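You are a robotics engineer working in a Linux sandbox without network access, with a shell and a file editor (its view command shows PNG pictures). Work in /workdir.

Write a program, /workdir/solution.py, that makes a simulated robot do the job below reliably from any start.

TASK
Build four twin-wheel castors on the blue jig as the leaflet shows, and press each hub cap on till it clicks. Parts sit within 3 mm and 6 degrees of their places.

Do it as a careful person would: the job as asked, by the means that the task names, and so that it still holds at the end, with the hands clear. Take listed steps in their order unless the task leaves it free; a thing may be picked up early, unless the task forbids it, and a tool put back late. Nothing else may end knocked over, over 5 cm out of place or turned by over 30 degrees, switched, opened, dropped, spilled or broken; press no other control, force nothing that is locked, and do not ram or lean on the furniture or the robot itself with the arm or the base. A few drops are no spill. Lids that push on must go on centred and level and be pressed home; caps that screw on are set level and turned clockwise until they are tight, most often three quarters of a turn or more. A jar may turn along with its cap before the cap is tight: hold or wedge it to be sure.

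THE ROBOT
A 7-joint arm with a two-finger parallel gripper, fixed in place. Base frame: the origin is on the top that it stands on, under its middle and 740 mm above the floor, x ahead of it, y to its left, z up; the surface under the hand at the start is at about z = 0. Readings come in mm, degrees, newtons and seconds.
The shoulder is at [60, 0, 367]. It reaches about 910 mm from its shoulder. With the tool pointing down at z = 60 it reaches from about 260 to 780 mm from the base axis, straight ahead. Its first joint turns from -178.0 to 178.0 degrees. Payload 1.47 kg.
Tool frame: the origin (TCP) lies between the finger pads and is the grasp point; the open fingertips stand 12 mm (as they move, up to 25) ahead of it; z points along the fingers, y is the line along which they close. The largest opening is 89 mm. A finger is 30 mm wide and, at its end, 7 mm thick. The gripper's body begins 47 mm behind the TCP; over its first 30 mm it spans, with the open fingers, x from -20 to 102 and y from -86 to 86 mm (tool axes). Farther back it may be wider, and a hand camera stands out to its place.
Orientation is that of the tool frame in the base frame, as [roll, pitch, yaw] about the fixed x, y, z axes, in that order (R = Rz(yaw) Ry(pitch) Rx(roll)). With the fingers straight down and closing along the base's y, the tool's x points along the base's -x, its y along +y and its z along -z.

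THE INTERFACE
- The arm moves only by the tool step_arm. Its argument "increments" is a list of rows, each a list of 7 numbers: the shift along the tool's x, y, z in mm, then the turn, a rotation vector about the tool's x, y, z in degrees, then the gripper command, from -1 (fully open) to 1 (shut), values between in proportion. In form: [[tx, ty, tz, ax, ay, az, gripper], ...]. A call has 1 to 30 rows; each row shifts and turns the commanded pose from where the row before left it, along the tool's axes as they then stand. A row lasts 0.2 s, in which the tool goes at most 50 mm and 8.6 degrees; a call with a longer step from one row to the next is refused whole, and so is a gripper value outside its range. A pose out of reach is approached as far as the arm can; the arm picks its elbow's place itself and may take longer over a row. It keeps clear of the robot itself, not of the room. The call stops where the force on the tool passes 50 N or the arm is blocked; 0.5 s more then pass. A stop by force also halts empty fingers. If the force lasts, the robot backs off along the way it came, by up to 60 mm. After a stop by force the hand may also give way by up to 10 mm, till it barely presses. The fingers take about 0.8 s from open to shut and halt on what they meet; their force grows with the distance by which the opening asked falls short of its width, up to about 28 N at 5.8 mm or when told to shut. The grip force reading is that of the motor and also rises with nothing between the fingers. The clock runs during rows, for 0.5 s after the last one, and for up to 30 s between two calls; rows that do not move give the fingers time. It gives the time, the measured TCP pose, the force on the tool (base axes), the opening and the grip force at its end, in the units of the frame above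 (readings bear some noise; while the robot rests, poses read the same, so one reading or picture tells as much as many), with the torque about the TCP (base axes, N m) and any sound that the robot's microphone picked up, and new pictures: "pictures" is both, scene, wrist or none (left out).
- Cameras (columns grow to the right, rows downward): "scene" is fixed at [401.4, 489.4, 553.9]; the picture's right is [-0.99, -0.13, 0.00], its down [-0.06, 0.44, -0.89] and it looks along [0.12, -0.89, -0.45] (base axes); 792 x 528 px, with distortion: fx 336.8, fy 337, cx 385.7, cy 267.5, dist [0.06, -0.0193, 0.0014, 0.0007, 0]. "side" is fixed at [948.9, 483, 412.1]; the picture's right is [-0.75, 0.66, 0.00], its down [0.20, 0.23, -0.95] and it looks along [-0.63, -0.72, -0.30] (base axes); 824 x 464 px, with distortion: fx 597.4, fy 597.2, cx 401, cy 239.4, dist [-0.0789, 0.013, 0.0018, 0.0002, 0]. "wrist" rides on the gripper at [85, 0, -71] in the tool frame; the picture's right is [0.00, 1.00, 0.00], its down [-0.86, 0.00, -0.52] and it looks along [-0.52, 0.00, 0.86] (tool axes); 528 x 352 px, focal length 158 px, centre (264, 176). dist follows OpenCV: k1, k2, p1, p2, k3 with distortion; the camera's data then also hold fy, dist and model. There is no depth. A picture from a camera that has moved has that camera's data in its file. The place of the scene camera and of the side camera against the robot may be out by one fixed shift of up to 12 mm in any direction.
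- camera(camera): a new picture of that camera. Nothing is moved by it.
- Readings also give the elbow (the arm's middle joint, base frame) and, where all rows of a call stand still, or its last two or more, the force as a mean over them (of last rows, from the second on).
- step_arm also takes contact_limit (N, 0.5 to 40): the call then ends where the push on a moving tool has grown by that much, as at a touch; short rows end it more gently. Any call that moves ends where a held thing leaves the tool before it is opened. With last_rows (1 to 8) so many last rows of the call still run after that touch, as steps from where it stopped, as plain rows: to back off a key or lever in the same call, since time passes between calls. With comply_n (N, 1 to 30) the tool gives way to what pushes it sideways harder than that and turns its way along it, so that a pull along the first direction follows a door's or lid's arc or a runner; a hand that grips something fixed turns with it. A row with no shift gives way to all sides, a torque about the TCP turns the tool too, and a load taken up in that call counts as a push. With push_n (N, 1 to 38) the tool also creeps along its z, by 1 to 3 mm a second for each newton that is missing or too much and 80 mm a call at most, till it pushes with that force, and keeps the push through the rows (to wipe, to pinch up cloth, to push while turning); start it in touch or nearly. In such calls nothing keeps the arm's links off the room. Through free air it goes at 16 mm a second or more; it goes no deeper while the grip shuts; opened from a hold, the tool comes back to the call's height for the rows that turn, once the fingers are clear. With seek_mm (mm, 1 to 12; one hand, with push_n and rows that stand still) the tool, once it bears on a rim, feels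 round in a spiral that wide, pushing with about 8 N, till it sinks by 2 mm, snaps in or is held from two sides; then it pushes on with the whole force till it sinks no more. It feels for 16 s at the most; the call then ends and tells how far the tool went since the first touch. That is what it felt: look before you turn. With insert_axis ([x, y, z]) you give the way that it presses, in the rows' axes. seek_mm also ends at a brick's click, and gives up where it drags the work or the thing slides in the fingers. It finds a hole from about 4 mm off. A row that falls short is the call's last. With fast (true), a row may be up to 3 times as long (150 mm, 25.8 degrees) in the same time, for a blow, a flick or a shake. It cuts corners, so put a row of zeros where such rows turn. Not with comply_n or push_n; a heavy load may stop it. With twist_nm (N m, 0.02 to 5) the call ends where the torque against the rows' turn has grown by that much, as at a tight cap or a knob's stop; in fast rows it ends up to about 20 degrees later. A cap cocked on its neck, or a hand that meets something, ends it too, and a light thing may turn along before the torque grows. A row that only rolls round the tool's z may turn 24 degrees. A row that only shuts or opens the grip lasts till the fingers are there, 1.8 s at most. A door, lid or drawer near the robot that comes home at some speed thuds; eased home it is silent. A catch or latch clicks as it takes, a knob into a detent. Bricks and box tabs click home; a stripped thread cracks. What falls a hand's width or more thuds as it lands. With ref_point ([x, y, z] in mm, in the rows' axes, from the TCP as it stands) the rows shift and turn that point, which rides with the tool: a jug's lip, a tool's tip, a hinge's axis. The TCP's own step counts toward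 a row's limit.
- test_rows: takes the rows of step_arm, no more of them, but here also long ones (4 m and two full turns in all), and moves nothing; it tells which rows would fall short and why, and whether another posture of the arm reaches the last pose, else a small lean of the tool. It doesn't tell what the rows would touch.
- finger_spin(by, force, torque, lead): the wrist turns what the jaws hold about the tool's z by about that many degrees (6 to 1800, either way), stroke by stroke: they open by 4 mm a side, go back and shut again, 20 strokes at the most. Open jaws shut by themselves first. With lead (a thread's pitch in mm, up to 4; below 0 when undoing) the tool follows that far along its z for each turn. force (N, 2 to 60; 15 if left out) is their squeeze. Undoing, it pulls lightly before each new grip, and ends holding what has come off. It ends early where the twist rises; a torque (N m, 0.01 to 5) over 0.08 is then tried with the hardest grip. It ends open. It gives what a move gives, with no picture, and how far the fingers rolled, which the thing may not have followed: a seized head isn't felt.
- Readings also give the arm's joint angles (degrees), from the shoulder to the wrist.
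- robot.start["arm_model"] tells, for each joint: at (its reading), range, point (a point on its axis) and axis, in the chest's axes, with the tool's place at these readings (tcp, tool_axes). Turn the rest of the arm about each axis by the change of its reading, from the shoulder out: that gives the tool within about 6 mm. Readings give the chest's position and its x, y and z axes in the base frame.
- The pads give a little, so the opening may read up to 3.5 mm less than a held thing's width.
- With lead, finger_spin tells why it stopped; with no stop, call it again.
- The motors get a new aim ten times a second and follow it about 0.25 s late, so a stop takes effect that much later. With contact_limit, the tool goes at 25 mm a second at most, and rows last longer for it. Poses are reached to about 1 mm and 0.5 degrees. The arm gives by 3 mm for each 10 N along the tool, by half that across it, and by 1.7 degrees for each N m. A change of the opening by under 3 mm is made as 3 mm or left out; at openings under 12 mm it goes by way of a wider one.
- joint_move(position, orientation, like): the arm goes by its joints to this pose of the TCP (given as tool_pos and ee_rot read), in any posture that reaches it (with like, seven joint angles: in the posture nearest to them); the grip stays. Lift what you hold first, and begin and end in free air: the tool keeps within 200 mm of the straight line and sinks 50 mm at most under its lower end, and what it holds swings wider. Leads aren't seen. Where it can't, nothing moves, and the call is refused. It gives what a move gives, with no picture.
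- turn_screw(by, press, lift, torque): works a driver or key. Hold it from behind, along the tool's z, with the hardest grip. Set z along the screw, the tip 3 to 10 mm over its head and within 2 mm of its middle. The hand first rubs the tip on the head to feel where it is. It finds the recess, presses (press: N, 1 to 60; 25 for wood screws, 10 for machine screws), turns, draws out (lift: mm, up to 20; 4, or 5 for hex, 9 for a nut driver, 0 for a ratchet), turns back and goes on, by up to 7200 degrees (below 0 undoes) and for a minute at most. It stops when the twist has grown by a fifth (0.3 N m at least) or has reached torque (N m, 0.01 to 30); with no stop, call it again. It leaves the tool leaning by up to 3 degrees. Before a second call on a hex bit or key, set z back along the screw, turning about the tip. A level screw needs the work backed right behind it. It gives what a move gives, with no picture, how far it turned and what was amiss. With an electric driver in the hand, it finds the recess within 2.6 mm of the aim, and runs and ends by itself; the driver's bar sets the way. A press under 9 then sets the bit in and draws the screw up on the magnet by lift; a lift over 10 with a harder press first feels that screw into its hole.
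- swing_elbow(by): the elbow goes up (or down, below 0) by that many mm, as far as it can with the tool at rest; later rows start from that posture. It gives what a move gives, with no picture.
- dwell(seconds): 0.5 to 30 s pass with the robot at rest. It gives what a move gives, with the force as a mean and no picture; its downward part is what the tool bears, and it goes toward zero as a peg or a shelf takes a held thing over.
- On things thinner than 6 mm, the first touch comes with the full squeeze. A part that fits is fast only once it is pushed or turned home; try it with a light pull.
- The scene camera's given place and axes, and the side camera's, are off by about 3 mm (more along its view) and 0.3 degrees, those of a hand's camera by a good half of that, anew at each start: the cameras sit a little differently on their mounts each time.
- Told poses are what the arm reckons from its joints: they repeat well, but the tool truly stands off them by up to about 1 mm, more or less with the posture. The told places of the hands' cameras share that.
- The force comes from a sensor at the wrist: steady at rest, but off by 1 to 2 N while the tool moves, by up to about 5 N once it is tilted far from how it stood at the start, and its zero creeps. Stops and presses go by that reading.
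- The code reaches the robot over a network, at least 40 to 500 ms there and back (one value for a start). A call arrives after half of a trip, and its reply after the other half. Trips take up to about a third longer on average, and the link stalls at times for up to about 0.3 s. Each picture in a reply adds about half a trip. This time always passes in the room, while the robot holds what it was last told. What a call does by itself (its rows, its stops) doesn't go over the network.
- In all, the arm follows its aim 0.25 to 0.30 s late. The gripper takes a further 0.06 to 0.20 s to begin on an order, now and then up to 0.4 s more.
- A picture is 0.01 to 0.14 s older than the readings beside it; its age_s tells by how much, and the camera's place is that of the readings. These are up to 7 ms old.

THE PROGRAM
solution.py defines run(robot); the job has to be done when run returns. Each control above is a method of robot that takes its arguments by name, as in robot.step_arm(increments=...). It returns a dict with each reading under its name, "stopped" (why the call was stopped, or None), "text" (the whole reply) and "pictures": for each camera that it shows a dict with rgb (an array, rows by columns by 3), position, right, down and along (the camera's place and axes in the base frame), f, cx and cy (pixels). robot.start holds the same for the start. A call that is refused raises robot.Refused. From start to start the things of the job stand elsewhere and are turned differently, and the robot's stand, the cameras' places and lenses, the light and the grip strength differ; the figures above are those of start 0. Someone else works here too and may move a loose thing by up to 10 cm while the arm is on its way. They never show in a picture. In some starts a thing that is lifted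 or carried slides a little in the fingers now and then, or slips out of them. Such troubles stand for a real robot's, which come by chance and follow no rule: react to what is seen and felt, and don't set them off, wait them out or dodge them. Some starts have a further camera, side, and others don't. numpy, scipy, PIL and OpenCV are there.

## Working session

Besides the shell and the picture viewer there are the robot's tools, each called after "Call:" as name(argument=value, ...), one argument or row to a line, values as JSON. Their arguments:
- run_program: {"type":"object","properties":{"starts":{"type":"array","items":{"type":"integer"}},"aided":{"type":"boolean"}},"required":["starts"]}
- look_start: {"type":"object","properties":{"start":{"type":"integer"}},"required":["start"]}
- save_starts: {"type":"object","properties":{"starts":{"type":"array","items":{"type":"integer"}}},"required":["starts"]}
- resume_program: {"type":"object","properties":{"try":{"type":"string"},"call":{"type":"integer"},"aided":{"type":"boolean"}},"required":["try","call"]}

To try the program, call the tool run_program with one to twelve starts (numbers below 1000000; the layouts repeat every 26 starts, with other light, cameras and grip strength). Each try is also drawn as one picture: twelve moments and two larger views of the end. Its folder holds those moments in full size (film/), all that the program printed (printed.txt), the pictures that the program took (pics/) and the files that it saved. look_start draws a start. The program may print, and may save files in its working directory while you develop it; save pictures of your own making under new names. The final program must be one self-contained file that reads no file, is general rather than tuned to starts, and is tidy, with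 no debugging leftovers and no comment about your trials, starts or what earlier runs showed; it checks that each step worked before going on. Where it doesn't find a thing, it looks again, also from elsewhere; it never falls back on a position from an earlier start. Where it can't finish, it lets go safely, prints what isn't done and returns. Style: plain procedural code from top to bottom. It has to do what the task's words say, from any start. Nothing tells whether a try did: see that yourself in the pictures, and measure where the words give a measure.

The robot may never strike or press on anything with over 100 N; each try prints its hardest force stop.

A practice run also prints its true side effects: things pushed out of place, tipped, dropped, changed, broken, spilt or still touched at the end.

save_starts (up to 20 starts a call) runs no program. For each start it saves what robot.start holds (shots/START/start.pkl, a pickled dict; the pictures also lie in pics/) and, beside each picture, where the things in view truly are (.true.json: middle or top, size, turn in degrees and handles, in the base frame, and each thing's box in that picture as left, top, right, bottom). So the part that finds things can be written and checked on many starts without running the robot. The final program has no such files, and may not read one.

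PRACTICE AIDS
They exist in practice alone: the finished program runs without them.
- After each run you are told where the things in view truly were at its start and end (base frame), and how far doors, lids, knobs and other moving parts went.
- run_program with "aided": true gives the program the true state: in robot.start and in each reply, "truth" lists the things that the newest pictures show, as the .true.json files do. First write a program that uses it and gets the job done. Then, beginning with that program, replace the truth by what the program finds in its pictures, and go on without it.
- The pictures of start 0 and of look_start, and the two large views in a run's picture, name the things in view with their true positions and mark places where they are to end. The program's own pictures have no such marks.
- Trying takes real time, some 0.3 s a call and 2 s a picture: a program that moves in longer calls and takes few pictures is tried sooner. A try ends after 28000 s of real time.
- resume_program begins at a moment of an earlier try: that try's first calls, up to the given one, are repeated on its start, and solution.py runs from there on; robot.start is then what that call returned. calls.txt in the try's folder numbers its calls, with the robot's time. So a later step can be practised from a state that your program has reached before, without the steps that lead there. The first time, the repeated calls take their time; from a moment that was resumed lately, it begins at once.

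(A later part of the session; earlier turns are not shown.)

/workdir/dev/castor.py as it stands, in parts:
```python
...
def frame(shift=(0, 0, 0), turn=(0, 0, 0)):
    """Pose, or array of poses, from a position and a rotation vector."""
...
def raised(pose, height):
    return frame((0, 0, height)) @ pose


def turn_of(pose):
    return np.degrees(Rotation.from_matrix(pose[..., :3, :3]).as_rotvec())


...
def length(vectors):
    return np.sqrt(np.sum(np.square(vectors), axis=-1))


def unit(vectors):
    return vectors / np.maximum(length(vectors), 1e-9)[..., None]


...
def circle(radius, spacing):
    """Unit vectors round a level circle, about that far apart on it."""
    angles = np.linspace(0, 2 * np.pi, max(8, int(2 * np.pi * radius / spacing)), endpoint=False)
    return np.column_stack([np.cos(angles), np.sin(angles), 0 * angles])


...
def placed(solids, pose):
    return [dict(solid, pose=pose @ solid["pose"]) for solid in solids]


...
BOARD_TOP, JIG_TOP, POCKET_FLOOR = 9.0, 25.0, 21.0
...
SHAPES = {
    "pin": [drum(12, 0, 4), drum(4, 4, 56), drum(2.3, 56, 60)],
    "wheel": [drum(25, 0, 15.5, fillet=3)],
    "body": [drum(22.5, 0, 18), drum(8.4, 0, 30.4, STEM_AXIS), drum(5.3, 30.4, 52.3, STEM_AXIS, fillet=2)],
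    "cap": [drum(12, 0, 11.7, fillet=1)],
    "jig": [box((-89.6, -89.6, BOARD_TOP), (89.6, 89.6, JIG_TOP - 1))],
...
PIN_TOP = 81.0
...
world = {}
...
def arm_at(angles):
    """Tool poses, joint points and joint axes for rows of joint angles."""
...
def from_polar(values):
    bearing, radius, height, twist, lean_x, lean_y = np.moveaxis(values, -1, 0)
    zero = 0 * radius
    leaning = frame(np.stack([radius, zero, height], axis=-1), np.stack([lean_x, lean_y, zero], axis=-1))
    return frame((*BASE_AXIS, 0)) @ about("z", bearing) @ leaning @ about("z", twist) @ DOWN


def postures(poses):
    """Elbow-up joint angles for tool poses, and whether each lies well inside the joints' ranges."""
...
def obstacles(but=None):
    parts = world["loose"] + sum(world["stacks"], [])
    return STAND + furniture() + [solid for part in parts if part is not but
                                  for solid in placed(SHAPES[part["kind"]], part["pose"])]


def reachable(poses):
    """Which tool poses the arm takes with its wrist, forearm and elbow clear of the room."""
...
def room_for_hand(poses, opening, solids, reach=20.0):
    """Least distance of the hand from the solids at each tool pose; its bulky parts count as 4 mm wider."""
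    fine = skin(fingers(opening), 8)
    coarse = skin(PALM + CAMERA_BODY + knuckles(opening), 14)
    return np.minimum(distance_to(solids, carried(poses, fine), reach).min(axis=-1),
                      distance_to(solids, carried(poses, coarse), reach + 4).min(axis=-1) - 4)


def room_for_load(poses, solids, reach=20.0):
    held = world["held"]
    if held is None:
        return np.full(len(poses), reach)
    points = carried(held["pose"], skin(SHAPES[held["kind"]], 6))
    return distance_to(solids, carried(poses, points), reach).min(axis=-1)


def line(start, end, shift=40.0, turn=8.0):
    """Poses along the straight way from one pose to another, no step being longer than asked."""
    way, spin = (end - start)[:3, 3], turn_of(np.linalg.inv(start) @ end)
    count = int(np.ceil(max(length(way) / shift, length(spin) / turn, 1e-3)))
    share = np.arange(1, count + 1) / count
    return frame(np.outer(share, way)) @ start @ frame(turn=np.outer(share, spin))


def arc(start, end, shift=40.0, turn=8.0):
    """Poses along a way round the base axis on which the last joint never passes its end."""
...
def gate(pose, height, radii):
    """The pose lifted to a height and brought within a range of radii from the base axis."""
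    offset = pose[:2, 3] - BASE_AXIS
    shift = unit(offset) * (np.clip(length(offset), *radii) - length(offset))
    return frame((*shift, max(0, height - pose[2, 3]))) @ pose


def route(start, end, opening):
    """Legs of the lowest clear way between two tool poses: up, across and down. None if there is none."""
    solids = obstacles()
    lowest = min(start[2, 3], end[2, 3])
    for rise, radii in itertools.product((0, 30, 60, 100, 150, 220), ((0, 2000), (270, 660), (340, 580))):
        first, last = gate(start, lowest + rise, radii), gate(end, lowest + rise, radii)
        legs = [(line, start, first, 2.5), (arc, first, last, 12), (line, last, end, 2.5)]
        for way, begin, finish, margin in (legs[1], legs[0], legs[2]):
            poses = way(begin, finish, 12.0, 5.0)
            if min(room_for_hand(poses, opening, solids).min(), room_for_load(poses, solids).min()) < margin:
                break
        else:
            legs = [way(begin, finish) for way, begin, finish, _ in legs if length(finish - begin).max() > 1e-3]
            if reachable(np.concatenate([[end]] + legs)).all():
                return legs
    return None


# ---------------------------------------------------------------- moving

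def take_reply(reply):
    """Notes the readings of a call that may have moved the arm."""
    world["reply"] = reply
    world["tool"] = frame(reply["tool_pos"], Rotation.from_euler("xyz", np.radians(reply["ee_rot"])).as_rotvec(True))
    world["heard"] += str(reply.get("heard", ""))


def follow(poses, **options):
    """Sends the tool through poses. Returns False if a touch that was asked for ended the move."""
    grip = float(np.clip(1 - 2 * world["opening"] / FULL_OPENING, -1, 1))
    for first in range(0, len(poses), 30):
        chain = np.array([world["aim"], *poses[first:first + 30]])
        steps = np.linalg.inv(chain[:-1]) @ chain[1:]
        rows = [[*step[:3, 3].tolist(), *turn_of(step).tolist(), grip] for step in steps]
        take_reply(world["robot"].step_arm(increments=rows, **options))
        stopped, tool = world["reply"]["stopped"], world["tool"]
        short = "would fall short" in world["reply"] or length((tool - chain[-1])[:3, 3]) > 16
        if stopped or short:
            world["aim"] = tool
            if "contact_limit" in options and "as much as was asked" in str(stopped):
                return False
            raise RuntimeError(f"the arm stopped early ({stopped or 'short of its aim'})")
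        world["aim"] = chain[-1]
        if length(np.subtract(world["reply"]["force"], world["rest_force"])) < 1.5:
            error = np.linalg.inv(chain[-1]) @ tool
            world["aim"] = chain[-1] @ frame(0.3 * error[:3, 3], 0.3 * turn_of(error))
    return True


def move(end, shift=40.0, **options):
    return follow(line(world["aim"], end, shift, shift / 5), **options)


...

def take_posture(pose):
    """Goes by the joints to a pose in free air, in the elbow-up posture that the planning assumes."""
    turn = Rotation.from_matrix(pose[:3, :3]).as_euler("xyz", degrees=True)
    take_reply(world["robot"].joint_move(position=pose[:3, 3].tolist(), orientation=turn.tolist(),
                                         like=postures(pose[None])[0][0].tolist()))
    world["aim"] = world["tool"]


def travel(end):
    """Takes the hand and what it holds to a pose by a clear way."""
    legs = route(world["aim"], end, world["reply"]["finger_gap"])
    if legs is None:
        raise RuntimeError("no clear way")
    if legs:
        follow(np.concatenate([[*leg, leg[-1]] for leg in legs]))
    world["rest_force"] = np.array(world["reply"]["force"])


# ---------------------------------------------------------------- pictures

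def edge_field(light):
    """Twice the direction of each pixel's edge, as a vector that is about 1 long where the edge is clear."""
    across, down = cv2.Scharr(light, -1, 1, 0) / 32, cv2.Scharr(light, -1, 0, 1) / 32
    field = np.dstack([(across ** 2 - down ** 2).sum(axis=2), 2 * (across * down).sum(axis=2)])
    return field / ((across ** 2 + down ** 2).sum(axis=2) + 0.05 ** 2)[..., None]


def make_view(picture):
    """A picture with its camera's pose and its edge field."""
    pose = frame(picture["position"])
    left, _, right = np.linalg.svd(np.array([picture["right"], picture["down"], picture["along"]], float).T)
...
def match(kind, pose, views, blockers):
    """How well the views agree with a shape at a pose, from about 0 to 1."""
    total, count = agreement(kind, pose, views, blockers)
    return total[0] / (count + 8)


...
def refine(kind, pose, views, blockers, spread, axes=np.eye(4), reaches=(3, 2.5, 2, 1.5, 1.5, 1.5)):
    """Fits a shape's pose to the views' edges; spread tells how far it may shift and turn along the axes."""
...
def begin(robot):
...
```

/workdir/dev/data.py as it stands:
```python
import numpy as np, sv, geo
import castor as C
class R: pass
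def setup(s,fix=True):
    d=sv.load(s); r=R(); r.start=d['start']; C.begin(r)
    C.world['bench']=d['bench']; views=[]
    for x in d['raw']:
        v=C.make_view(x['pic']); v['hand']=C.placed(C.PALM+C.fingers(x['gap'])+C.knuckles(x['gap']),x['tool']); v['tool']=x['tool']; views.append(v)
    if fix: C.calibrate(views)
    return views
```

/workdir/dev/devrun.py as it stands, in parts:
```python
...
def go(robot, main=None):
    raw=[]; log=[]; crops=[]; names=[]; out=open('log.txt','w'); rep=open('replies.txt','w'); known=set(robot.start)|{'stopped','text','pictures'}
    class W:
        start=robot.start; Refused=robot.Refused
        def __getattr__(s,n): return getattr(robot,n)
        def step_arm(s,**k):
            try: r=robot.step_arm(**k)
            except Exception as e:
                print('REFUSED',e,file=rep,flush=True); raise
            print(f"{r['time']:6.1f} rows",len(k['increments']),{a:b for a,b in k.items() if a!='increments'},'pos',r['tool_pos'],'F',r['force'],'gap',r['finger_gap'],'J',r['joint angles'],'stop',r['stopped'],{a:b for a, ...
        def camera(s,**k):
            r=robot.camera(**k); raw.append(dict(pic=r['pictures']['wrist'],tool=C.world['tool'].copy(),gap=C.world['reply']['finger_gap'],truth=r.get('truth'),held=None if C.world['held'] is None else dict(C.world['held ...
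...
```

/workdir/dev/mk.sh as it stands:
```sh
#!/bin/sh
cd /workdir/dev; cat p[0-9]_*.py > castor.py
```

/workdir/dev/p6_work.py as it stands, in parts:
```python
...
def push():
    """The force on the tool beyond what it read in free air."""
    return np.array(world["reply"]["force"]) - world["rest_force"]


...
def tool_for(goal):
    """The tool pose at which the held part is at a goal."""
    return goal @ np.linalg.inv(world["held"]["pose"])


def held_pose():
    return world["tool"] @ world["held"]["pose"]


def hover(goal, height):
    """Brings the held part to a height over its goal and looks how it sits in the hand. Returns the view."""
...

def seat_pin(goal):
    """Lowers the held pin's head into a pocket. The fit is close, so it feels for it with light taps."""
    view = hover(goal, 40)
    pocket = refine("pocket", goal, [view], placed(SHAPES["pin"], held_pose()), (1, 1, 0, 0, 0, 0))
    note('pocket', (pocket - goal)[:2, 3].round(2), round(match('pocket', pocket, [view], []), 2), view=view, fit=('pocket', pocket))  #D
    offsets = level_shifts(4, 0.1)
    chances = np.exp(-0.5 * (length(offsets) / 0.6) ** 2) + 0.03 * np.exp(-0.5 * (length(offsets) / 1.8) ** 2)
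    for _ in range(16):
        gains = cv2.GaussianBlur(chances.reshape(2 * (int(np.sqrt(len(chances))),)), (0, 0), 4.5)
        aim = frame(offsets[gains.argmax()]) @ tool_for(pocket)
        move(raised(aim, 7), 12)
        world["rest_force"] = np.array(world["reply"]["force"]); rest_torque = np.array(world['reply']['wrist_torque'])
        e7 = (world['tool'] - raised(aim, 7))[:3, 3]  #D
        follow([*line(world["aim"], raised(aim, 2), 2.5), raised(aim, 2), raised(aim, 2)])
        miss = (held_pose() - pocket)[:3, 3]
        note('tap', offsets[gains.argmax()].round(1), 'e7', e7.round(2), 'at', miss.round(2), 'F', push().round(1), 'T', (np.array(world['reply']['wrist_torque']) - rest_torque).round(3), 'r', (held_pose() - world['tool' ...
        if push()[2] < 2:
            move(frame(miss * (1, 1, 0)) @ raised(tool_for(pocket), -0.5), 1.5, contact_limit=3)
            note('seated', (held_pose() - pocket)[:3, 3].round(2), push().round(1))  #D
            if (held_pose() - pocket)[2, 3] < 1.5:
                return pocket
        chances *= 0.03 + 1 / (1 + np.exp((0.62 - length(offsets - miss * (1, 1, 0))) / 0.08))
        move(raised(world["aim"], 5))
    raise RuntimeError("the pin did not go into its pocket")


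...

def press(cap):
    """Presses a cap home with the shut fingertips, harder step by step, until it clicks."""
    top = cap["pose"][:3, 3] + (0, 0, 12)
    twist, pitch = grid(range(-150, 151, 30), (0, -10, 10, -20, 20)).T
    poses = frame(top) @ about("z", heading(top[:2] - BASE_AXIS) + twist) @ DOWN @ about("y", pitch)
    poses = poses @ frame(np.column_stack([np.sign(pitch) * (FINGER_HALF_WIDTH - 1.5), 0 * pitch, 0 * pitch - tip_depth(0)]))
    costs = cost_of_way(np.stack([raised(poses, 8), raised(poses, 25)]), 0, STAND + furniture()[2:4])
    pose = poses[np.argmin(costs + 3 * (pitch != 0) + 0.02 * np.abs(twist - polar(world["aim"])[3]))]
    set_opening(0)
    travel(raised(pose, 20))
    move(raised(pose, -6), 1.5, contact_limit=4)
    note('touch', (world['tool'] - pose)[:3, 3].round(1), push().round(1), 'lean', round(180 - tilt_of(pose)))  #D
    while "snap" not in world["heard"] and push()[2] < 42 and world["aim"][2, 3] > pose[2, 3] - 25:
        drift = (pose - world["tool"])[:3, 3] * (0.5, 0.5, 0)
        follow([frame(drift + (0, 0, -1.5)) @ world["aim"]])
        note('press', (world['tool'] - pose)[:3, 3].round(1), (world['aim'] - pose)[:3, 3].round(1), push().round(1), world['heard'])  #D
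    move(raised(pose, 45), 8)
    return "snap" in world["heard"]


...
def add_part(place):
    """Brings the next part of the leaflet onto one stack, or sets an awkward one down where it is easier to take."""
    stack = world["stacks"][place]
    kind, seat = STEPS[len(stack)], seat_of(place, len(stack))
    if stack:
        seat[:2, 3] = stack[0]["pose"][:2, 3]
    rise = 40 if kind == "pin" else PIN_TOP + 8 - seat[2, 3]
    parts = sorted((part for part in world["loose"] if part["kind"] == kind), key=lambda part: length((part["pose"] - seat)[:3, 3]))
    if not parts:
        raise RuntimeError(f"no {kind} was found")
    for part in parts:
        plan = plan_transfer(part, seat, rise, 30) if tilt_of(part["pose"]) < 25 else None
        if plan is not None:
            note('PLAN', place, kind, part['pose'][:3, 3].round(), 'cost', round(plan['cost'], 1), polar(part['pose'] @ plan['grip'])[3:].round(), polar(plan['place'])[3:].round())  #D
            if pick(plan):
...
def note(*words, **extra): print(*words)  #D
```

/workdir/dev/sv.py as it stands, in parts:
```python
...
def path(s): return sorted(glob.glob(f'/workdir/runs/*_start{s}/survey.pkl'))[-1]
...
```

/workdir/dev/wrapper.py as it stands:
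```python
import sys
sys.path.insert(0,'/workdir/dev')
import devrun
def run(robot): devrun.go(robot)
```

Call:
run_program(
  starts=[22],
)

```text
start 22: the program ran to its end; ended at 39 s after 15 calls; force stops 0; side effects: castor set leaflet is still touched; picture: runs/016_start22/film.png
truly, at the start (base frame, mm): axle pin middle [148.0, 521.0, 39.0], turned -47.0 degrees; orange wheel middle [131.0, 364.0, 14.0], turned -98.0 degrees; orange wheel middle [265.0, 325.0, 17.0], turned -90.0 degrees; castor body middle [345.0, 305.0, 18.0], turned 86.0 degrees; axle pin middle [185.0, -155.0, 39.0], turned -90.0 degrees; orange wheel middle [185.0, 15.0, 17.0], turned -90.0 degrees; orange wheel middle [265.0, 15.0, 17.0], turned -90.0 degrees; castor body middle [362.0, 14.0, 18.0], turned -90.0 degrees; axle pin middle [265.0, 469.0, 39.0], turned -75.0 degrees; orange wheel middle [167.0, 451.0, 17.0], turned -32.0 degrees; orange wheel middle [265.0, 407.0, 17.0], turned -90.0 degrees; castor body middle [353.0, 444.0, 18.0], turned -92.0 degrees; axle pin middle [286.0, -121.0, 39.0], turned -176.0 degrees; orange wheel middle [185.0, -67.0, 17.0], turned -90.0 degrees; orange wheel middle [265.0, -67.0, 17.0], turned -90.0 degrees; castor body middle [362.0, -74.0, 18.0], turned -90.0 degrees
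truly, at the end (base frame, mm): axle pin middle [148.0, 521.0, 39.0], turned -47.0 degrees; orange wheel middle [131.0, 364.0, 14.0], turned -98.0 degrees; orange wheel middle [265.0, 325.0, 17.0], turned -90.0 degrees; castor body middle [345.0, 305.0, 18.0], turned 86.0 degrees; axle pin middle [185.0, -155.0, 39.0], turned -90.0 degrees; orange wheel middle [185.0, 15.0, 17.0], turned -90.0 degrees; orange wheel middle [265.0, 15.0, 17.0], turned -90.0 degrees; castor body middle [362.0, 14.0, 18.0], turned -90.0 degrees; axle pin middle [265.0, 469.0, 39.0], turned -75.0 degrees; orange wheel middle [167.0, 451.0, 17.0], turned -32.0 degrees; orange wheel middle [265.0, 407.0, 17.0], turned -90.0 degrees; castor body middle [353.0, 444.0, 18.0], turned -92.0 degrees; axle pin middle [286.0, -121.0, 39.0], turned -176.0 degrees; orange wheel middle [185.0, -67.0, 17.0], turned -90.0 degrees; orange wheel middle [265.0, -67.0, 17.0], turned -90.0 degrees; castor body middle [362.0, -74.0, 18.0], turned -90.0 degrees
[[-175.0, 175.0], [-116.0, 118.0], [-175.0, 175.0], [-3.0, 181.0], [-175.0, 175.0], [-95.0, 178.0], [-175.0, 175.0]]
moved 5.8 [39.8, -47.4, 0.9, 180.4, 0.8, 46.9, 0.1] [-79.0, -115.1, 604.1] [-0.9  0.2  0.1]
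swung 6.8 [39.8, -47.4, 0.9, 180.4, 0.8, 47.0, 0.1] [-79.0, -115.1, 604.1] [-0.8  0.3  0.4]
{'out of reach, approached as far as the arm can': 'row 1'} [[ 40. -48.   0. 177.  -0.  47.   0.]]
moved 11.4 [-16.7, -87.3, -67.6, 174.0, -67.4, 89.8, 48.1] [-233.1, 37.1, 401.1] [-1.5  0.8  0.8]
swung 12.6 [-24.4, -72.5, -60.5, 175.4, -59.6, 75.1, 41.8] [-206.0, 70.2, 480.1] [-1.2  0.5  0.7]
{'out of reach, approached as far as the arm can': 'row 1'} [[-70. -48.  -0. 177.  -0.  47.  -0.]]
moved 16.7 [77.3, -50.6, -79.4, 151.0, -60.3, 61.4, -15.5] [62.0, -225.8, 560.8] [-0.4 -0.6  0.1]
swung 18.8 [19.0, -11.7, -20.0, 156.2, -7.1, 35.3, -54.9] [55.9, -21.0, 664.0] [-0.9 -0.4 -0. ]
{'out of reach, approached as far as the arm can': 'row 1'} [[  0. -11.   0. 156.  -0.  35. -60.]]
moved 21.4 [38.1, -11.7, 23.1, 156.3, 7.9, 34.9, 54.3] [37.9, 9.1, 664.1] [-0.2  0.1 -0.4]
swung 22.4 [38.1, -11.7, 23.0, 156.3, 7.9, 34.9, 54.1] [37.9, 9.1, 664.1] [ 0.1 -0.2 -0.3]
{'out of reach, approached as far as the arm can': 'row 1'} [[ 60. -11.   0. 156.  -0.  35.  60.]]
moved 27.1 [-21.5, 27.1, -20.6, 108.4, 13.2, 46.8, 50.8] [218.1, -82.0, 606.1] [-0.4 -0.2 -0.5]
swung 28.1 [-21.4, 27.0, -20.7, 108.5, 13.0, 46.7, 50.9] [218.1, -82.0, 606.1] [-1.2 -0.3 -0.3]
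{'out of reach, approached as far as the arm can': 'row 1'} [[-40.  25.  -0. 109.   0.  46.  60.]]
moved 34.4 [31.8, -29.7, -2.1, 171.5, -2.0, 38.1, -88.5] [-24.0, -54.1, 647.9] [-0.1 -0.3 -0.1]
swung 35.3 [31.8, -29.6, -2.2, 171.4, -2.0, 38.1, -88.5] [-23.1, -54.0, 647.8] [ 0.4 -0.1 -0. ]
{'out of reach, approached as far as the arm can': 'row 1'} [[ 30. -30.   0. 171.  -0.  38. -90.]]
moved 37.8 [30.9, 34.1, -0.9, 94.5, 0.3, 51.4, -89.9] [238.9, 105.8, 580.1] [0.1 0.3 1.2]
swung 38.8 [30.9, 34.0, -0.9, 94.8, 0.3, 51.0, -90.0] [238.0, 106.1, 580.9] [-0.2  0.5  0.7]
{'out of reach, approached as far as the arm can': 'row 1'} [[ 30.  34.   0.  94.   0.  51. -90.]]
stacks [0, 0, 0, 0] cpu 0 views 0
```

```bash
cd /workdir && cat > solution.py <<'E'
import sys
sys.path.insert(0,'/workdir/dev')
import devrun, numpy as np
from castor import *
def main(robot):
    begin(robot)
    take_posture(from_polar(np.array([40, 380, 360, 0, 0, 0])))
    for v in [(40,220,180,0,0,0),(-30,220,180,0,0,0),(-35,220,180,0,0,0),(-35,230,180,0,0,0),(0,330,130,60,0,0),(60,330,130,-60,0,0),(-70,550,130,-60,0,0),(-70,220,130,90,0,0),(-70,600,130,90,0,20),(-70,600,40,90,0,20),(-70,600,27,90,0,20),(-70,600,22,90,0,20)]:
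        p=from_polar(np.array(v,float)); t=world['reply']['time']; j=np.array(world['reply']['joint angles'])
        try: take_posture(p)
        except robot.Refused as e: print(v,e); continue
        r=world['reply']
        print(v,round(r['time']-t,1),'dJ',np.abs(r['joint angles']-j).max().round(),np.round(r['joint angles']-postures(p[None])[0][0]),(world['tool']-p)[:3,3].round(1),turn_of(np.linalg.inv(p)@world['tool']).round(1),r['stopped'],[v for k,v in r.items() if k not in robot.start and k not in('text','stopped')][:-1])
def run(robot): devrun.go(robot,main)
E
```

```text
(no output)
```

Call:
run_program(
  starts=[22],
)

```text
start 22: the program ran to its end; ended at 31 s after 13 calls; force stops 0; side effects: none; picture: runs/017_start22/film.png
truly, at the start (base frame, mm): axle pin middle [148.0, 521.0, 39.0], turned -47.0 degrees; orange wheel middle [131.0, 364.0, 14.0], turned -98.0 degrees; orange wheel middle [265.0, 325.0, 17.0], turned -90.0 degrees; castor body middle [345.0, 305.0, 18.0], turned 86.0 degrees; axle pin middle [185.0, -155.0, 39.0], turned -90.0 degrees; orange wheel middle [185.0, 15.0, 17.0], turned -90.0 degrees; orange wheel middle [265.0, 15.0, 17.0], turned -90.0 degrees; castor body middle [362.0, 14.0, 18.0], turned -90.0 degrees; axle pin middle [265.0, 469.0, 39.0], turned -75.0 degrees; orange wheel middle [167.0, 451.0, 17.0], turned -32.0 degrees; orange wheel middle [265.0, 407.0, 17.0], turned -90.0 degrees; castor body middle [353.0, 444.0, 18.0], turned -92.0 degrees; axle pin middle [286.0, -121.0, 39.0], turned -176.0 degrees; orange wheel middle [185.0, -67.0, 17.0], turned -90.0 degrees; orange wheel middle [265.0, -67.0, 17.0], turned -90.0 degrees; castor body middle [362.0, -74.0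, 18.0], turned -90.0 degrees
truly, at the end (base frame, mm): axle pin middle [148.0, 521.0, 39.0], turned -47.0 degrees; orange wheel middle [131.0, 364.0, 14.0], turned -98.0 degrees; orange wheel middle [265.0, 325.0, 17.0], turned -90.0 degrees; castor body middle [345.0, 305.0, 18.0], turned 86.0 degrees; axle pin middle [185.0, -155.0, 39.0], turned -90.0 degrees; orange wheel middle [185.0, 15.0, 17.0], turned -90.0 degrees; orange wheel middle [265.0, 15.0, 17.0], turned -90.0 degrees; castor body middle [362.0, 14.0, 18.0], turned -90.0 degrees; axle pin middle [265.0, 469.0, 39.0], turned -75.0 degrees; orange wheel middle [167.0, 451.0, 17.0], turned -32.0 degrees; orange wheel middle [265.0, 407.0, 17.0], turned -90.0 degrees; castor body middle [353.0, 444.0, 18.0], turned -92.0 degrees; axle pin middle [286.0, -121.0, 39.0], turned -176.0 degrees; orange wheel middle [185.0, -67.0, 17.0], turned -90.0 degrees; orange wheel middle [265.0, -67.0, 17.0], turned -90.0 degrees; castor body middle [362.0, -74.0, 18.0], turned -90.0 degrees
(40, 220, 180, 0, 0, 0) 1.8 dJ 46.0 [-1. -0.  1.  0.  1. -0. -1.] [-0.4 -0.4 -0.5] [ 0.   0.1 -0.2] None []
(-30, 220, 180, 0, 0, 0) 2.3 dJ 69.0 [ 0.  0. -0. -0. -0.  0.  0.] [-0.1 -0.2  0.1] [-0.  -0.1 -0.2] None []
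(-35, 220, 180, 0, 0, 0) 0.9 dJ 4.0 [ 1.  0. -2. -0. -2.  0.  1.] [-0.  -0.2 -0.1] [ 0.  -0.1  0. ] None []
(-35, 230, 180, 0, 0, 0) 1.0 dJ 4.0 [ 1.  0. -2. -0. -2. -0.  1.] [ 0.1  0.2 -0.3] [-0.1 -0.2 -0. ] None []
(0, 330, 130, 60, 0, 0) 2.1 dJ 62.0 [-3.  0.  3. -0.  0. -0. -0.] [ 0.3  0.1 -0.5] [ 0.1  0.1 -0.2] None []
(60, 330, 130, -60, 0, 0) 3.2 dJ 119.0 [-34.  -0.  35.  -0.   1.   1.  -1.] [-0.1  0.   0.6] [-0.2 -0.1 -0. ] None []
(-70, 550, 130, -60, 0, 0) 3.5 dJ 95.0 [ 1.  0. -0. -0.  1.  0. -1.] [ 0.9  0.3 -0.2] [-0.  -0.2 -0.1] None []
(-70, 220, 130, 90, 0, 0) 4.6 dJ 147.0 [ 2. -0. -3.  2. -3. -0.  2.] [-0.3  0.3  0.2] [-0.1 -0.1 -0. ] None []
(-70, 600, 130, 90, 0, 20) 3.3 dJ 118.0 [ 1.  0. -1. -0.  1.  0. -0.] [ 0.2 -0.3  0. ] [ 0.  -0.1  0.1] None []
(-70, 600, 40, 90, 0, 20) 1.8 dJ 9.0 [ 0.  0. -1. -0.  1.  0. -0.] [ 0.3 -0.2  0.9] [ 0.  -0.1  0.1] None []
(-70, 600, 27, 90, 0, 20) 1.8 dJ 2.0 [ 0. -0. -1.  0.  1. -0. -0.] [ 0.3 -0.5  0.7] [-0.1 -0.1  0.1] None []
(-70, 600, 22, 90, 0, 20) 0.9 dJ 1.0 [ 0. -1. -1.  1.  1. -1. -0.] [ 0.6 -1.8  3.8] [-0.6 -0.1  0.1] None []
stacks [0, 0, 0, 0] cpu 0 views 0
```

```bash
cd /workdir/dev && python - <<'E'
s=open('p2_motion.py').read()
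old=s[s.index("def route("):s.index("# ---------------------------------------------------------------- moving")]
new='''def route(start, end, opening):
    """The two corners of the lowest clear way between two tool poses: up, across and down. None if there is none."""
    solids = obstacles()
    lowest = min(start[2, 3], end[2, 3])
    for rise, radii in itertools.product((0, 30, 60, 100, 150, 220), ((0, 2000), (270, 660), (340, 580))):
        first, last = gate(start, lowest + rise, radii), gate(end, lowest + rise, radii)
        legs = [(arc(first, last, 12.0, 5.0), 10 if is_near(first, last) else 19),
                (line(start, first, 12.0, 5.0), 2.5), (line(last, end, 12.0, 5.0), 2.5)]
        if all(min(room_for_hand(poses, opening, solids).min(), room_for_load(poses, solids).min()) > margin
               for poses, margin in legs) and reachable(np.concatenate([poses[::-3] for poses, _ in legs])).all():
            return first, last
    return None


'''
s=s.replace(old,new)
s=s.replace('''def route(''','''def is_near(start, end):
    return len(arc(start, end)) <= 3


def route(''')
old=s[s.index("def take_posture("):]
new='''def take_posture(pose):
    """Goes by the joints to a pose in free air, since long moves by rows let the elbow drift to the side."""
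    robot, turn = world["robot"], Rotation.from_matrix(pose[:3, :3]).as_euler("xyz", degrees=True)
    try:
        take_reply(robot.joint_move(position=pose[:3, 3].tolist(), orientation=turn.tolist(),
                                    like=postures(pose[None])[0][0].tolist()))
    except robot.Refused:
        follow(arc(world["aim"], pose))
        return
    world["aim"] = world["tool"]
    if world["reply"]["stopped"]:
        raise RuntimeError(f"the arm stopped early ({world['reply']['stopped']})")


def travel(end):
    """Takes the hand and what it holds to a pose by a clear way."""
    corners = route(world["aim"], end, world["reply"]["finger_gap"])
    if corners is None:
        raise RuntimeError("no clear way")
    first, last = corners
    if length(first - world["aim"]).max() > 1:
        move(first)
    if is_near(first, last):
        follow(arc(world["aim"], last))
    else:
        for pose in arc(first, last, 150.0, 60.0):
            take_posture(pose)
    move(end)
    world["rest_force"] = np.array(world["reply"]["force"])
'''
s=s.replace(old,new)
s=s.replace('''"would fall short" in world["reply"]''','''any("out of reach" in name for name in world["reply"])''')
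open('p2_motion.py','w').write(s)
s=open('devrun.py').read()
s=s.replace("""        def camera(s,**k):""","""        def joint_move(s,**k):
            try: r=robot.joint_move(**k)
            except Exception as e:
                print('REFUSED joint',e,file=rep,flush=True); print('REFUSED joint',e,file=out,flush=True); raise
            print(f"{r['time']:6.1f} joint",'pos',r['tool_pos'],'F',r['force'],'J',r['joint angles'],'off',np.round(np.array(r['joint angles'])-k['like'])[:3],'stop',r['stopped'],{a:b for a,b in r.items() if a not in known},file=rep,flush=True); return r
        def camera(s,**k):""")
s=s.replace("{'stopped','text','pictures'}","{'stopped','text','pictures',\"joints allow a turn about the tool's z of\"}")
open('devrun.py','w').write(s)
E
./mk.sh; cp wrapper.py ../solution.py
cat > t_dev.py <<'E'
import data
from castor import *
data.setup(22)
rng=np.random.default_rng(0); W=[]
for i in range(150):
    a,b=[from_polar(np.array([rng.uniform(-90,90),rng.uniform(180,680),rng.uniform(110,180),rng.uniform(-140,140),rng.uniform(-20,20),rng.uniform(-20,20)])) for _ in (0,1)]
    fine=arc(a,b,2.0,1.0)
    if not postures(fine[::10])[1].all(): continue
    way=np.concatenate([[a],arc(a,b,150.,60.)]); J=postures(way)[0]
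    P=arm_at(np.concatenate([np.linspace(J[k],J[k+1],7) for k in range(len(J)-1)]))[0]
    d=P[:,None,:3,3]-fine[None,:,:3,3]; k=length(d).argmin(1); e=d[np.arange(len(P)),k]
    W.append((length(e).max(),e[:,2].min()))
print(np.percentile(W,[0,10,50,90,100],axis=0).round(1))
E
OMP_NUM_THREADS=1 python t_dev.py
```

```text
[[ 0.3 -3.8]
 [ 1.4 -1.1]
 [ 2.  -0.1]
 [ 8.6 -0. ]
 [21.4  0. ]]
```

Call:
run_program(
  starts=[22],
)

```text
start 22: the program ran to its end; ended at 229 s after 175 calls; force stops 0; side effects: castor axle3 is still touched; picture: runs/018_start22/film.png
truly, at the start (base frame, mm): axle pin middle [148.0, 521.0, 39.0], turned -47.0 degrees; orange wheel middle [131.0, 364.0, 14.0], turned -98.0 degrees; orange wheel middle [265.0, 325.0, 17.0], turned -90.0 degrees; castor body middle [345.0, 305.0, 18.0], turned 86.0 degrees; axle pin middle [185.0, -155.0, 39.0], turned -90.0 degrees; orange wheel middle [185.0, 15.0, 17.0], turned -90.0 degrees; orange wheel middle [265.0, 15.0, 17.0], turned -90.0 degrees; castor body middle [362.0, 14.0, 18.0], turned -90.0 degrees; axle pin middle [265.0, 469.0, 39.0], turned -75.0 degrees; orange wheel middle [167.0, 451.0, 17.0], turned -32.0 degrees; orange wheel middle [265.0, 407.0, 17.0], turned -90.0 degrees; castor body middle [353.0, 444.0, 18.0], turned -92.0 degrees; axle pin middle [286.0, -121.0, 39.0], turned -176.0 degrees; orange wheel middle [185.0, -67.0, 17.0], turned -90.0 degrees; orange wheel middle [265.0, -67.0, 17.0], turned -90.0 degrees; castor body middle [362.0, -74.0, 18.0], turned -90.0 degrees
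truly, at the end (base frame, mm): axle pin middle [148.0, 521.0, 39.0], turned -47.0 degrees; orange wheel middle [131.0, 364.0, 14.0], turned -98.0 degrees; orange wheel middle [265.0, 325.0, 17.0], turned -90.0 degrees; castor body middle [345.0, 305.0, 18.0], turned 86.0 degrees; axle pin middle [185.0, -155.0, 39.0], turned -90.0 degrees; orange wheel middle [185.0, 15.0, 17.0], turned -90.0 degrees; orange wheel middle [265.0, 15.0, 17.0], turned -90.0 degrees; castor body middle [362.0, 14.0, 18.0], turned -90.0 degrees; axle pin middle [233.0, 215.0, 56.0], turned -91.0 degrees; orange wheel middle [167.0, 451.0, 17.0], turned -32.0 degrees; orange wheel middle [265.0, 407.0, 17.0], turned -90.0 degrees; castor body middle [353.0, 444.0, 18.0], turned -92.0 degrees; axle pin middle [234.0, 124.0, 51.0], turned -119.0 degrees; orange wheel middle [185.0, -67.0, 17.0], turned -90.0 degrees; orange wheel middle [265.0, -67.0, 17.0], turned -90.0 degrees; castor body middle [362.0, -74.0, 18.0], turned -90.0 degrees
py", line 1298, in run
    add_part(int(np.argmin([len(stack) for stack in world["stacks"]])))
    ~~~~~~~~^^^^^^^^^^^^^^^^^^^^^^^^^^^^^^^^^^^^^^^^^^^^^^^^^^^^^^^^^^^
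  File "/workdir/dev/castor.py", line 1273, in add_part
    pose = seat_pin(plan["goal"]) if kind == "pin" else thread(plan["goal"])
           ~~~~~~~~^^^^^^^^^^^^^^
  File "/workdir/dev/castor.py", line 1206, in seat_pin
    raise RuntimeError("the pin did not go into its pocket")
RuntimeError: the pin did not go into its pocket

stacks [1, 0, 0, 0] cpu 22 views 23
```

```bash
cd /workdir/runs/018_start22; cat log.txt | cut -c1-220 | head -60; tail -n 22 replies.txt | cut -c1-200
```

```text
 115.8 v17 insp cap 0.52 -> cap 0.67 tilt 30.0 [ 21. 380.   9.]
 115.8 v17 STOCK lacking [0, 0, 0, 0] fix [-0.2 -1.   1.4]
 115.8 v17 PLAN 0 pin [ 285. -121.    9.] cost 20.6 [-2.  0. 10.] [-5.  1. 10.]
 127.0 v18 track pin 0.59 [-0.9  0.7 -0. ] [0. 0. 0.]
 133.6 v18 grip pin 7.9 27.8 [-0.1 -0.2  0.1] [ 0.6  0.2 -0.2]
 139.2 v19 held pin [0.55 0.52] [-0.4  0.6  0.1] [-1.   0.6  1.2] [-0.1 -0.7  0. ] [-0.1 -0.5  0. ]
 140.3 v19 pocket [ 0.17 -0.08] 0.72
 143.1 v19 tap [0. 0. 0.] e7 [-0.17 -0.34 -0.78] at [ 0.3  -0.34  2.42] F [-0.2  0.  -0.2] T [ 0.   -0.02  0.  ] r [ -2.6  -2.2 -62.5]
 144.5 v19 seated [ 0.1  -0.55 -0.18] [-0.1  0.4  0.3]
 147.7 v20 check pin 0.53 [-0.2 -0.5  0. ] [ 0.6  0.4 -0. ]
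 147.7 v20 PLAN 1 pin [265. 467.   9.] cost 13.6 [-6. -0.  0.] [-6.  0.  0.]
 155.5 v21 track pin 0.59 [-1.  -1.1 -0. ] [-0.  0. -0.]
 162.2 v21 grip pin 7.9 28.0 [ 0.1 -0.2 -0.1] [-0.2  0.2 -0.4]
 167.5 v22 held pin [0.57 0.55] [0.6 0.1 0. ] [-2.4  0.1  4.4] [-0.1  0.4  0. ] [-0.1  4.1 -0. ]
 168.6 v22 pocket [ 0.29 -0.31] 0.51
 171.4 v22 tap [0. 0. 0.] e7 [-0.29  0.5  -0.24] at [0.1  0.46 3.26] F [-0.6 -0.5  3.4] T [-0.07  0.04  0.01] r [  0.3   0.3 -62.5]
 174.7 v22 tap [-0.1 -0.4  0. ] e7 [ 0.01  0.8  -0.14] at [0.15 0.12 2.96] F [-1.1  1.3  3.2] T [0.06 0.08 0.  ] r [  0.1   0.5 -62.5]
 178.2 v22 tap [-0.4 -0.5  0. ] e7 [ 0.61  0.2  -0.04] at [-0.02 -0.06  3.06] F [0.6 0.2 1.6] T [ 0.03 -0.1  -0.01] r [  0.4   0.4 -62.5]
 179.2 v22 seated [ 0.   -0.24  3.06] [0.3 0.2 0.9]
 182.5 v22 tap [-0.7 -0.4  0. ] e7 [-0.09 -0.1  -0.34] at [-0.75 -0.3   2.66] F [ 0.7 -0.1  3.6] T [ 0.   -0.02  0.01] r [  0.1  -0.2 -62.5]
 185.8 v22 tap [ 0.5 -0.7  0. ] e7 [-0.19 -0.1  -0.04] at [ 0.3  -0.6   2.76] F [-1.   0.   3.7] T [-0.1  0.   0. ] r [  0.3  -0.2 -62.5]
 189.1 v22 tap [1.  0.2 0. ] e7 [-0.09 -0.2  -0.24] at [ 0.8  -0.4   2.66] F [ 0.5  0.1 -0.3] T [-0.05 -0.02 -0.01] r [  0.3  -0.2 -62.5]
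 190.1 v22 seated [ 0.78 -0.32  2.66] [ 0.9 -0.2 -0.1]
 193.3 v22 tap [-0.7  0.8  0. ] e7 [ 0.51 -0.3  -0.74] at [0.   1.16 2.26] F [ 0.  -1.4  2.8] T [-0.07 -0.01  0.01] r [  0.3   0.3 -62.5]
 196.7 v22 tap [-0.9  0.6  0. ] e7 [ 0.81  0.3  -0.24] at [-0.3   1.02  2.26] F [ 0.3 -1.   3.6] T [ 0.   -0.1   0.01] r [  0.3   0.5 -62.5]
 200.2 v22 tap [1.  0.6 0. ] e7 [-0.39  0.6   0.06] at [1.09 1.22 5.86] F [-3.7 -1.6 12.3] T [0.   0.13 0.  ] r [ -0.    0.5 -62.5]
 203.5 v22 tap [-1.1  0.5  0. ] e7 [ 0.41 -0.5  -0.24] at [-0.4   0.92  2.16] F [1.9 0.4 0.2] T [ 0.06 -0.11 -0.01] r [  0.3   0.5 -62.5]
 204.6 v22 seated [-0.37  0.64  2.06] [0.6 0.  1.3]
 208.1 v22 tap [-0.4 -1.2  0. ] e7 [-0.19  0.4   0.16] at [-0.32 -0.67  2.46] F [0.5 2.8 1. ] T [ 0.1  -0.06  0.01] r [  0.4   0.1 -62.5]
 209.2 v22 seated [-0.42 -0.77  2.46] [0.4 1.  0.5]
 212.5 v22 tap [-1.2  0.4  0. ] e7 [ 0.31 -0.6  -0.14] at [-1.28  0.22  2.16] F [ 1.  -1.1  2.5] T [-0.07 -0.06  0.01] r [ -0.1  -0.2 -62.5]
 215.8 v22 tap [1.1 0.3 0. ] e7 [-0.19 -0.2  -0.34] at [1.27 0.52 6.66] F [-2.8 -2.1 12.5] T [-0.1   0.01 -0.02] r [  0.1  -0.2 -62.5]
 219.2 v22 tap [ 0.1 -1.5  0. ] e7 [0.41 0.7  0.26] at [-0.17 -1.05  2.46] F [-1.2  1.3  0.1] T [0.08 0.07 0.02] r [  0.2   0.7 -62.5]
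 220.3 v22 seated [-0.2  -1.03  2.36] [-0.4  0.8  0.1]
 223.8 v22 tap [ 0.9 -1.3  0. ] e7 [ 0.41 -0.5   0.36] at [ 0.22 -0.98  5.86] F [-3.3 -1.1 11.8] T [-0.08  0.12 -0.01] r [ -0.1  -0.2 -62.5]
 227.0 v22 tap [-1.3 -1.1  0. ] e7 [-0.49 -0.2  -0.44] at [-1.03 -0.97  2.36] F [1.1 0.  0.4] T [ 0.08 -0.03  0.  ] r [  0.1   0.1 -62.5]
 228.1 v22 seated [-0.93 -0.97  2.26] [ 0.6 -0.2  0.7]
Traceback (most recent call last):
  File "/workdir/dev/devrun.py", line 38, in go
    try: (main or C.run)(W())
         ~~~~~~~~~~~~~~~^^^^^
  File "/workdir/dev/castor.py", line 1298, in run
    add_part(int(np.argmin([len(stack) for stack in world["stacks"]])))
    ~~~~~~~~^^^^^^^^^^^^^^^^^^^^^^^^^^^^^^^^^^^^^^^^^^^^^^^^^^^^^^^^^^^
  File "/workdir/dev/castor.py", line 1273, in add_part
    pose = seat_pin(plan["goal"]) if kind == "pin" else thread(plan["goal"])
           ~~~~~~~~^^^^^^^^^^^^^^
  File "/workdir/dev/castor.py", line 1206, in seat_pin
    raise RuntimeError("the pin did not go into its pocket")
RuntimeError: the pin did not go into its pocket

 205.5 rows 1 {} pos [231.4, 214.7, 90.8] F [0.3, 0.5, -0.5] gap 7.9 J [52.7, 1.1, -1.1, 167.7, 2.2, 11.7, 4.7] stop None {}
 206.4 rows 1 {} pos [232.1, 213.3, 90.7] F [0.3, 0.3, -0.2] gap 7.9 J [52.6, 1.0, -1.5, 167.7, 0.1, 12.0, 6.2] stop None {}
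 208.1 rows 5 {} pos [232.2, 213.5, 86.0] F [0.8, 3.1, 0.8] gap 7.9 J [52.5, 2.5, -1.3, 167.7, 0.8, 10.2, 5.6] stop None {'mean force': [0.63, 2.6, 0.62]}
 209.2 rows 2 {'contact_limit': 3} pos [232.1, 213.4, 86.0] F [0.7, 1.3, 0.3] gap 7.9 J [52.5, 2.5, -1.2, 167.8, 0.8, 10.1, 5.6] stop stopped in row 2: the force on the tool changed by as much as was 
 210.1 rows 1 {} pos [231.8, 212.9, 90.9] F [0.3, 0.4, -0.6] gap 7.9 J [52.5, 0.9, -1.3, 167.9, 0.5, 11.6, 5.8] stop None {}
 211.0 rows 1 {} pos [231.8, 213.9, 90.4] F [0.2, 0.2, -0.6] gap 7.9 J [52.5, 1.2, -1.1, 167.5, 1.7, 12.2, 4.9] stop None {}
 212.5 rows 4 {} pos [231.7, 214.7, 85.7] F [1.2, -0.9, 1.9] gap 7.9 J [52.6, 2.7, -1.1, 167.1, 1.3, 11.1, 5.4] stop None {'mean force': [1.31, -0.75, 1.8]}
 213.4 rows 1 {} pos [231.5, 214.7, 89.8] F [0.1, 0.2, -0.5] gap 7.9 J [52.5, 1.3, -1.0, 167.5, 0.9, 11.9, 5.8] stop None {}
 214.3 rows 1 {} pos [233.6, 214.2, 90.2] F [0.1, 0.6, -0.5] gap 7.9 J [52.3, 1.4, -1.2, 167.3, 0.9, 12.0, 5.4] stop None {}
 215.8 rows 4 {} pos [234.1, 215.0, 90.2] F [-2.7, -1.5, 12.0] gap 7.9 J [52.4, 1.6, -1.3, 167.1, 0.4, 12.1, 5.9] stop None {'mean force': [-2.67, -1.53, 12.22]}
 216.7 rows 1 {} pos [234.0, 214.6, 90.7] F [-0.1, 0.4, -0.3] gap 7.9 J [52.2, 1.3, -1.1, 167.2, 0.9, 12.2, 5.4] stop None {}
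 217.5 rows 1 {} pos [233.2, 213.3, 90.8] F [0.2, 0.4, -0.3] gap 7.9 J [52.2, 1.1, -1.2, 167.5, 0.9, 12.1, 5.3] stop None {}
 219.2 rows 5 {} pos [232.5, 212.5, 86.0] F [-1.0, 1.7, -0.2] gap 7.9 J [52.0, 2.3, -0.6, 168.1, 3.0, 9.6, 3.5] stop None {'mean force': [-0.78, 1.66, 0.13]}
 220.3 rows 2 {'contact_limit': 3} pos [232.4, 212.6, 85.9] F [-0.2, 1.2, -0.2] gap 7.9 J [52.1, 2.4, -0.8, 168.1, 2.5, 9.6, 4.0] stop stopped in row 2: the force on the tool changed by as much as was
 221.2 rows 1 {} pos [232.3, 212.4, 91.0] F [0.3, 0.3, -0.2] gap 7.9 J [52.0, 0.8, -0.9, 168.2, 1.9, 11.0, 4.5] stop None {}
 222.1 rows 1 {} pos [234.0, 212.3, 90.9] F [0.1, 0.5, -0.3] gap 7.9 J [51.9, 1.1, -1.1, 167.5, 0.9, 12.1, 4.6] stop None {}
 223.8 rows 5 {} pos [233.2, 213.5, 89.4] F [-3.2, -0.6, 11.5] gap 7.9 J [52.0, 1.6, -0.9, 167.3, 1.1, 12.0, 4.6] stop None {'mean force': [-3.26, -0.7, 11.58]}
 224.7 rows 1 {} pos [233.5, 212.6, 90.5] F [0.4, 0.2, -0.3] gap 7.9 J [51.9, 1.2, -1.0, 167.6, 1.4, 11.9, 4.6] stop None {}
 225.6 rows 1 {} pos [230.9, 212.8, 90.1] F [0.1, 0.6, -0.4] gap 7.9 J [52.1, 1.1, -0.7, 167.8, 1.4, 11.8, 5.1] stop None {}
 227.0 rows 4 {} pos [231.8, 213.2, 85.9] F [1.2, 0.6, 0.0] gap 7.9 J [52.0, 2.5, -0.7, 167.6, 1.4, 10.4, 5.1] stop None {'mean force': [0.95, 0.35, 0.04]}
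 228.1 rows 2 {'contact_limit': 3} pos [231.9, 213.2, 85.8] F [0.7, 0.4, 0.3] gap 7.9 J [52.0, 2.5, -0.6, 167.6, 1.5, 10.5, 5.0] stop stopped in row 2: the force on the tool changed by as much as was 
 229.0 rows 1 {} pos [231.4, 212.8, 90.9] F [0.3, 0.4, -0.5] gap 7.9 J [51.9, 1.0, -0.7, 167.7, 1.4, 12.0, 5.1] stop None {}
```

View /workdir/runs/018_start22/crops.png

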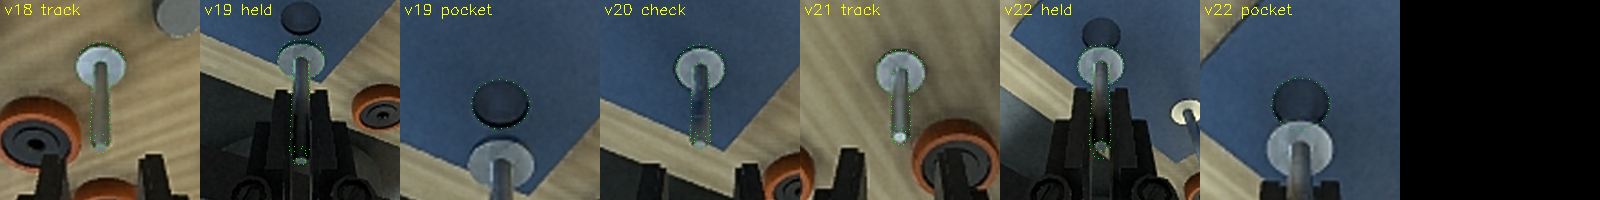

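```bash
cd /workdir/dev && python - <<'E'
s=open('p6_work.py').read()
old=s[s.index("def seat_pin("):s.index("def press(")]
new='''def feel_height(goal, aside, level):
    """Touches the held part, a little aside of its goal, on something of known level, to learn how low it hangs."""
    pose = frame(aside * tool_for(goal)[:3, 1] + (0, 0, level - goal[2, 3])) @ goal
    move(raised(tool_for(pose), 7), 12)
    if move(raised(tool_for(pose), -5), 1, contact_limit=3):
        raise RuntimeError(f"the {world['held']['kind']} met nothing where it should")
    note('feel', (held_pose() - pose)[:3, 3].round(1), push().round(1))  #D
    world["held"]["pose"] = np.linalg.inv(world["tool"]) @ raised(held_pose(), level - held_pose()[2, 3])
    move(raised(world["aim"], 8))


def seat_pin(goal):
    """Lowers the held pin's head into a pocket. Where it meets the rim, the torque tells which way to go."""
    hover(goal, 40)
    for _ in range(3):
        feel_height(goal, 5, JIG_TOP)
        view = hover(goal, 40)
        pocket = refine("pocket", goal, [view], placed(SHAPES["pin"], held_pose()), (1, 1, 0, 0, 0, 0))
        note('pocket', (pocket - goal)[:2, 3].round(2), round(match('pocket', pocket, [view], []), 2), view=view, fit=('pocket', pocket))  #D
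        aim = tool_for(pocket)
        for _ in range(5):
            move(raised(aim, 7), 12)
            world["rest_force"], rest_torque = np.array(world["reply"]["force"]), np.array(world["reply"]["wrist_torque"])
            follow([*line(world["aim"], raised(aim, 1), 2), raised(aim, 1), raised(aim, 1)])
            head = held_pose()[:3, 3]
            torque = 1000 * (world["reply"]["wrist_torque"] - rest_torque) - np.cross(head - world["tool"][:3, 3], push())
            note('tap', (held_pose() - pocket)[:3, 3].round(2), 'F', push().round(1), 'c', (np.cross((0, 0, 1), torque) / max(push()[2], 1)).round())  #D
            if head[2] < POCKET_FLOOR + 2.3:
                move(raised(world["aim"], -2), 1, contact_limit=3)
                note('seated', (held_pose() - pocket)[:3, 3].round(2), push().round(1))  #D
                return pocket
            aim = frame((head - pocket[:3, 3]) * (1, 1, 0) - 1.1 * unit(np.cross((0, 0, 1), torque))) @ tool_for(pocket)
            move(raised(world["aim"], 6))
    raise RuntimeError("the pin did not go into its pocket")


def thread(goal):
    """Lowers the held wheel, body or cap over the pin until it rests at its goal, or for a cap, on the pin's tip."""
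    kind, above = world["held"]["kind"], PIN_TOP + 10 - goal[2, 3]
    if kind == "cap":
        hover(goal, above)
        feel_height(goal, 8, PIN_TOP)
    for offset in [(0, 0, 0), (0, 0, 0), *(2 * circle(1, 1)[::2])]:
        hover(frame(offset) @ goal, above)
        aim = frame(offset) @ tool_for(goal)
        move(raised(aim, max(above - 24, -3)), 1.5, contact_limit=5) and move(raised(aim, -3), 3, contact_limit=5)
        note('thread', kind, (held_pose() - goal)[:3, 3].round(1), push().round(1), world['reply']['stopped'] is not None, world['heard'])  #D
        if (held_pose() - goal)[2, 3] < (4 if kind == "cap" else 6):
            return goal
        move(raised(aim, above), 5)
    raise RuntimeError(f"the {kind} did not go onto the pin")


'''
s=s.replace(old,new).replace("PIN_TOP + 8 - seat","PIN_TOP + 10 - seat")
open('p6_work.py','w').write(s)
E
./mk.sh
```

```text
(no output)
```

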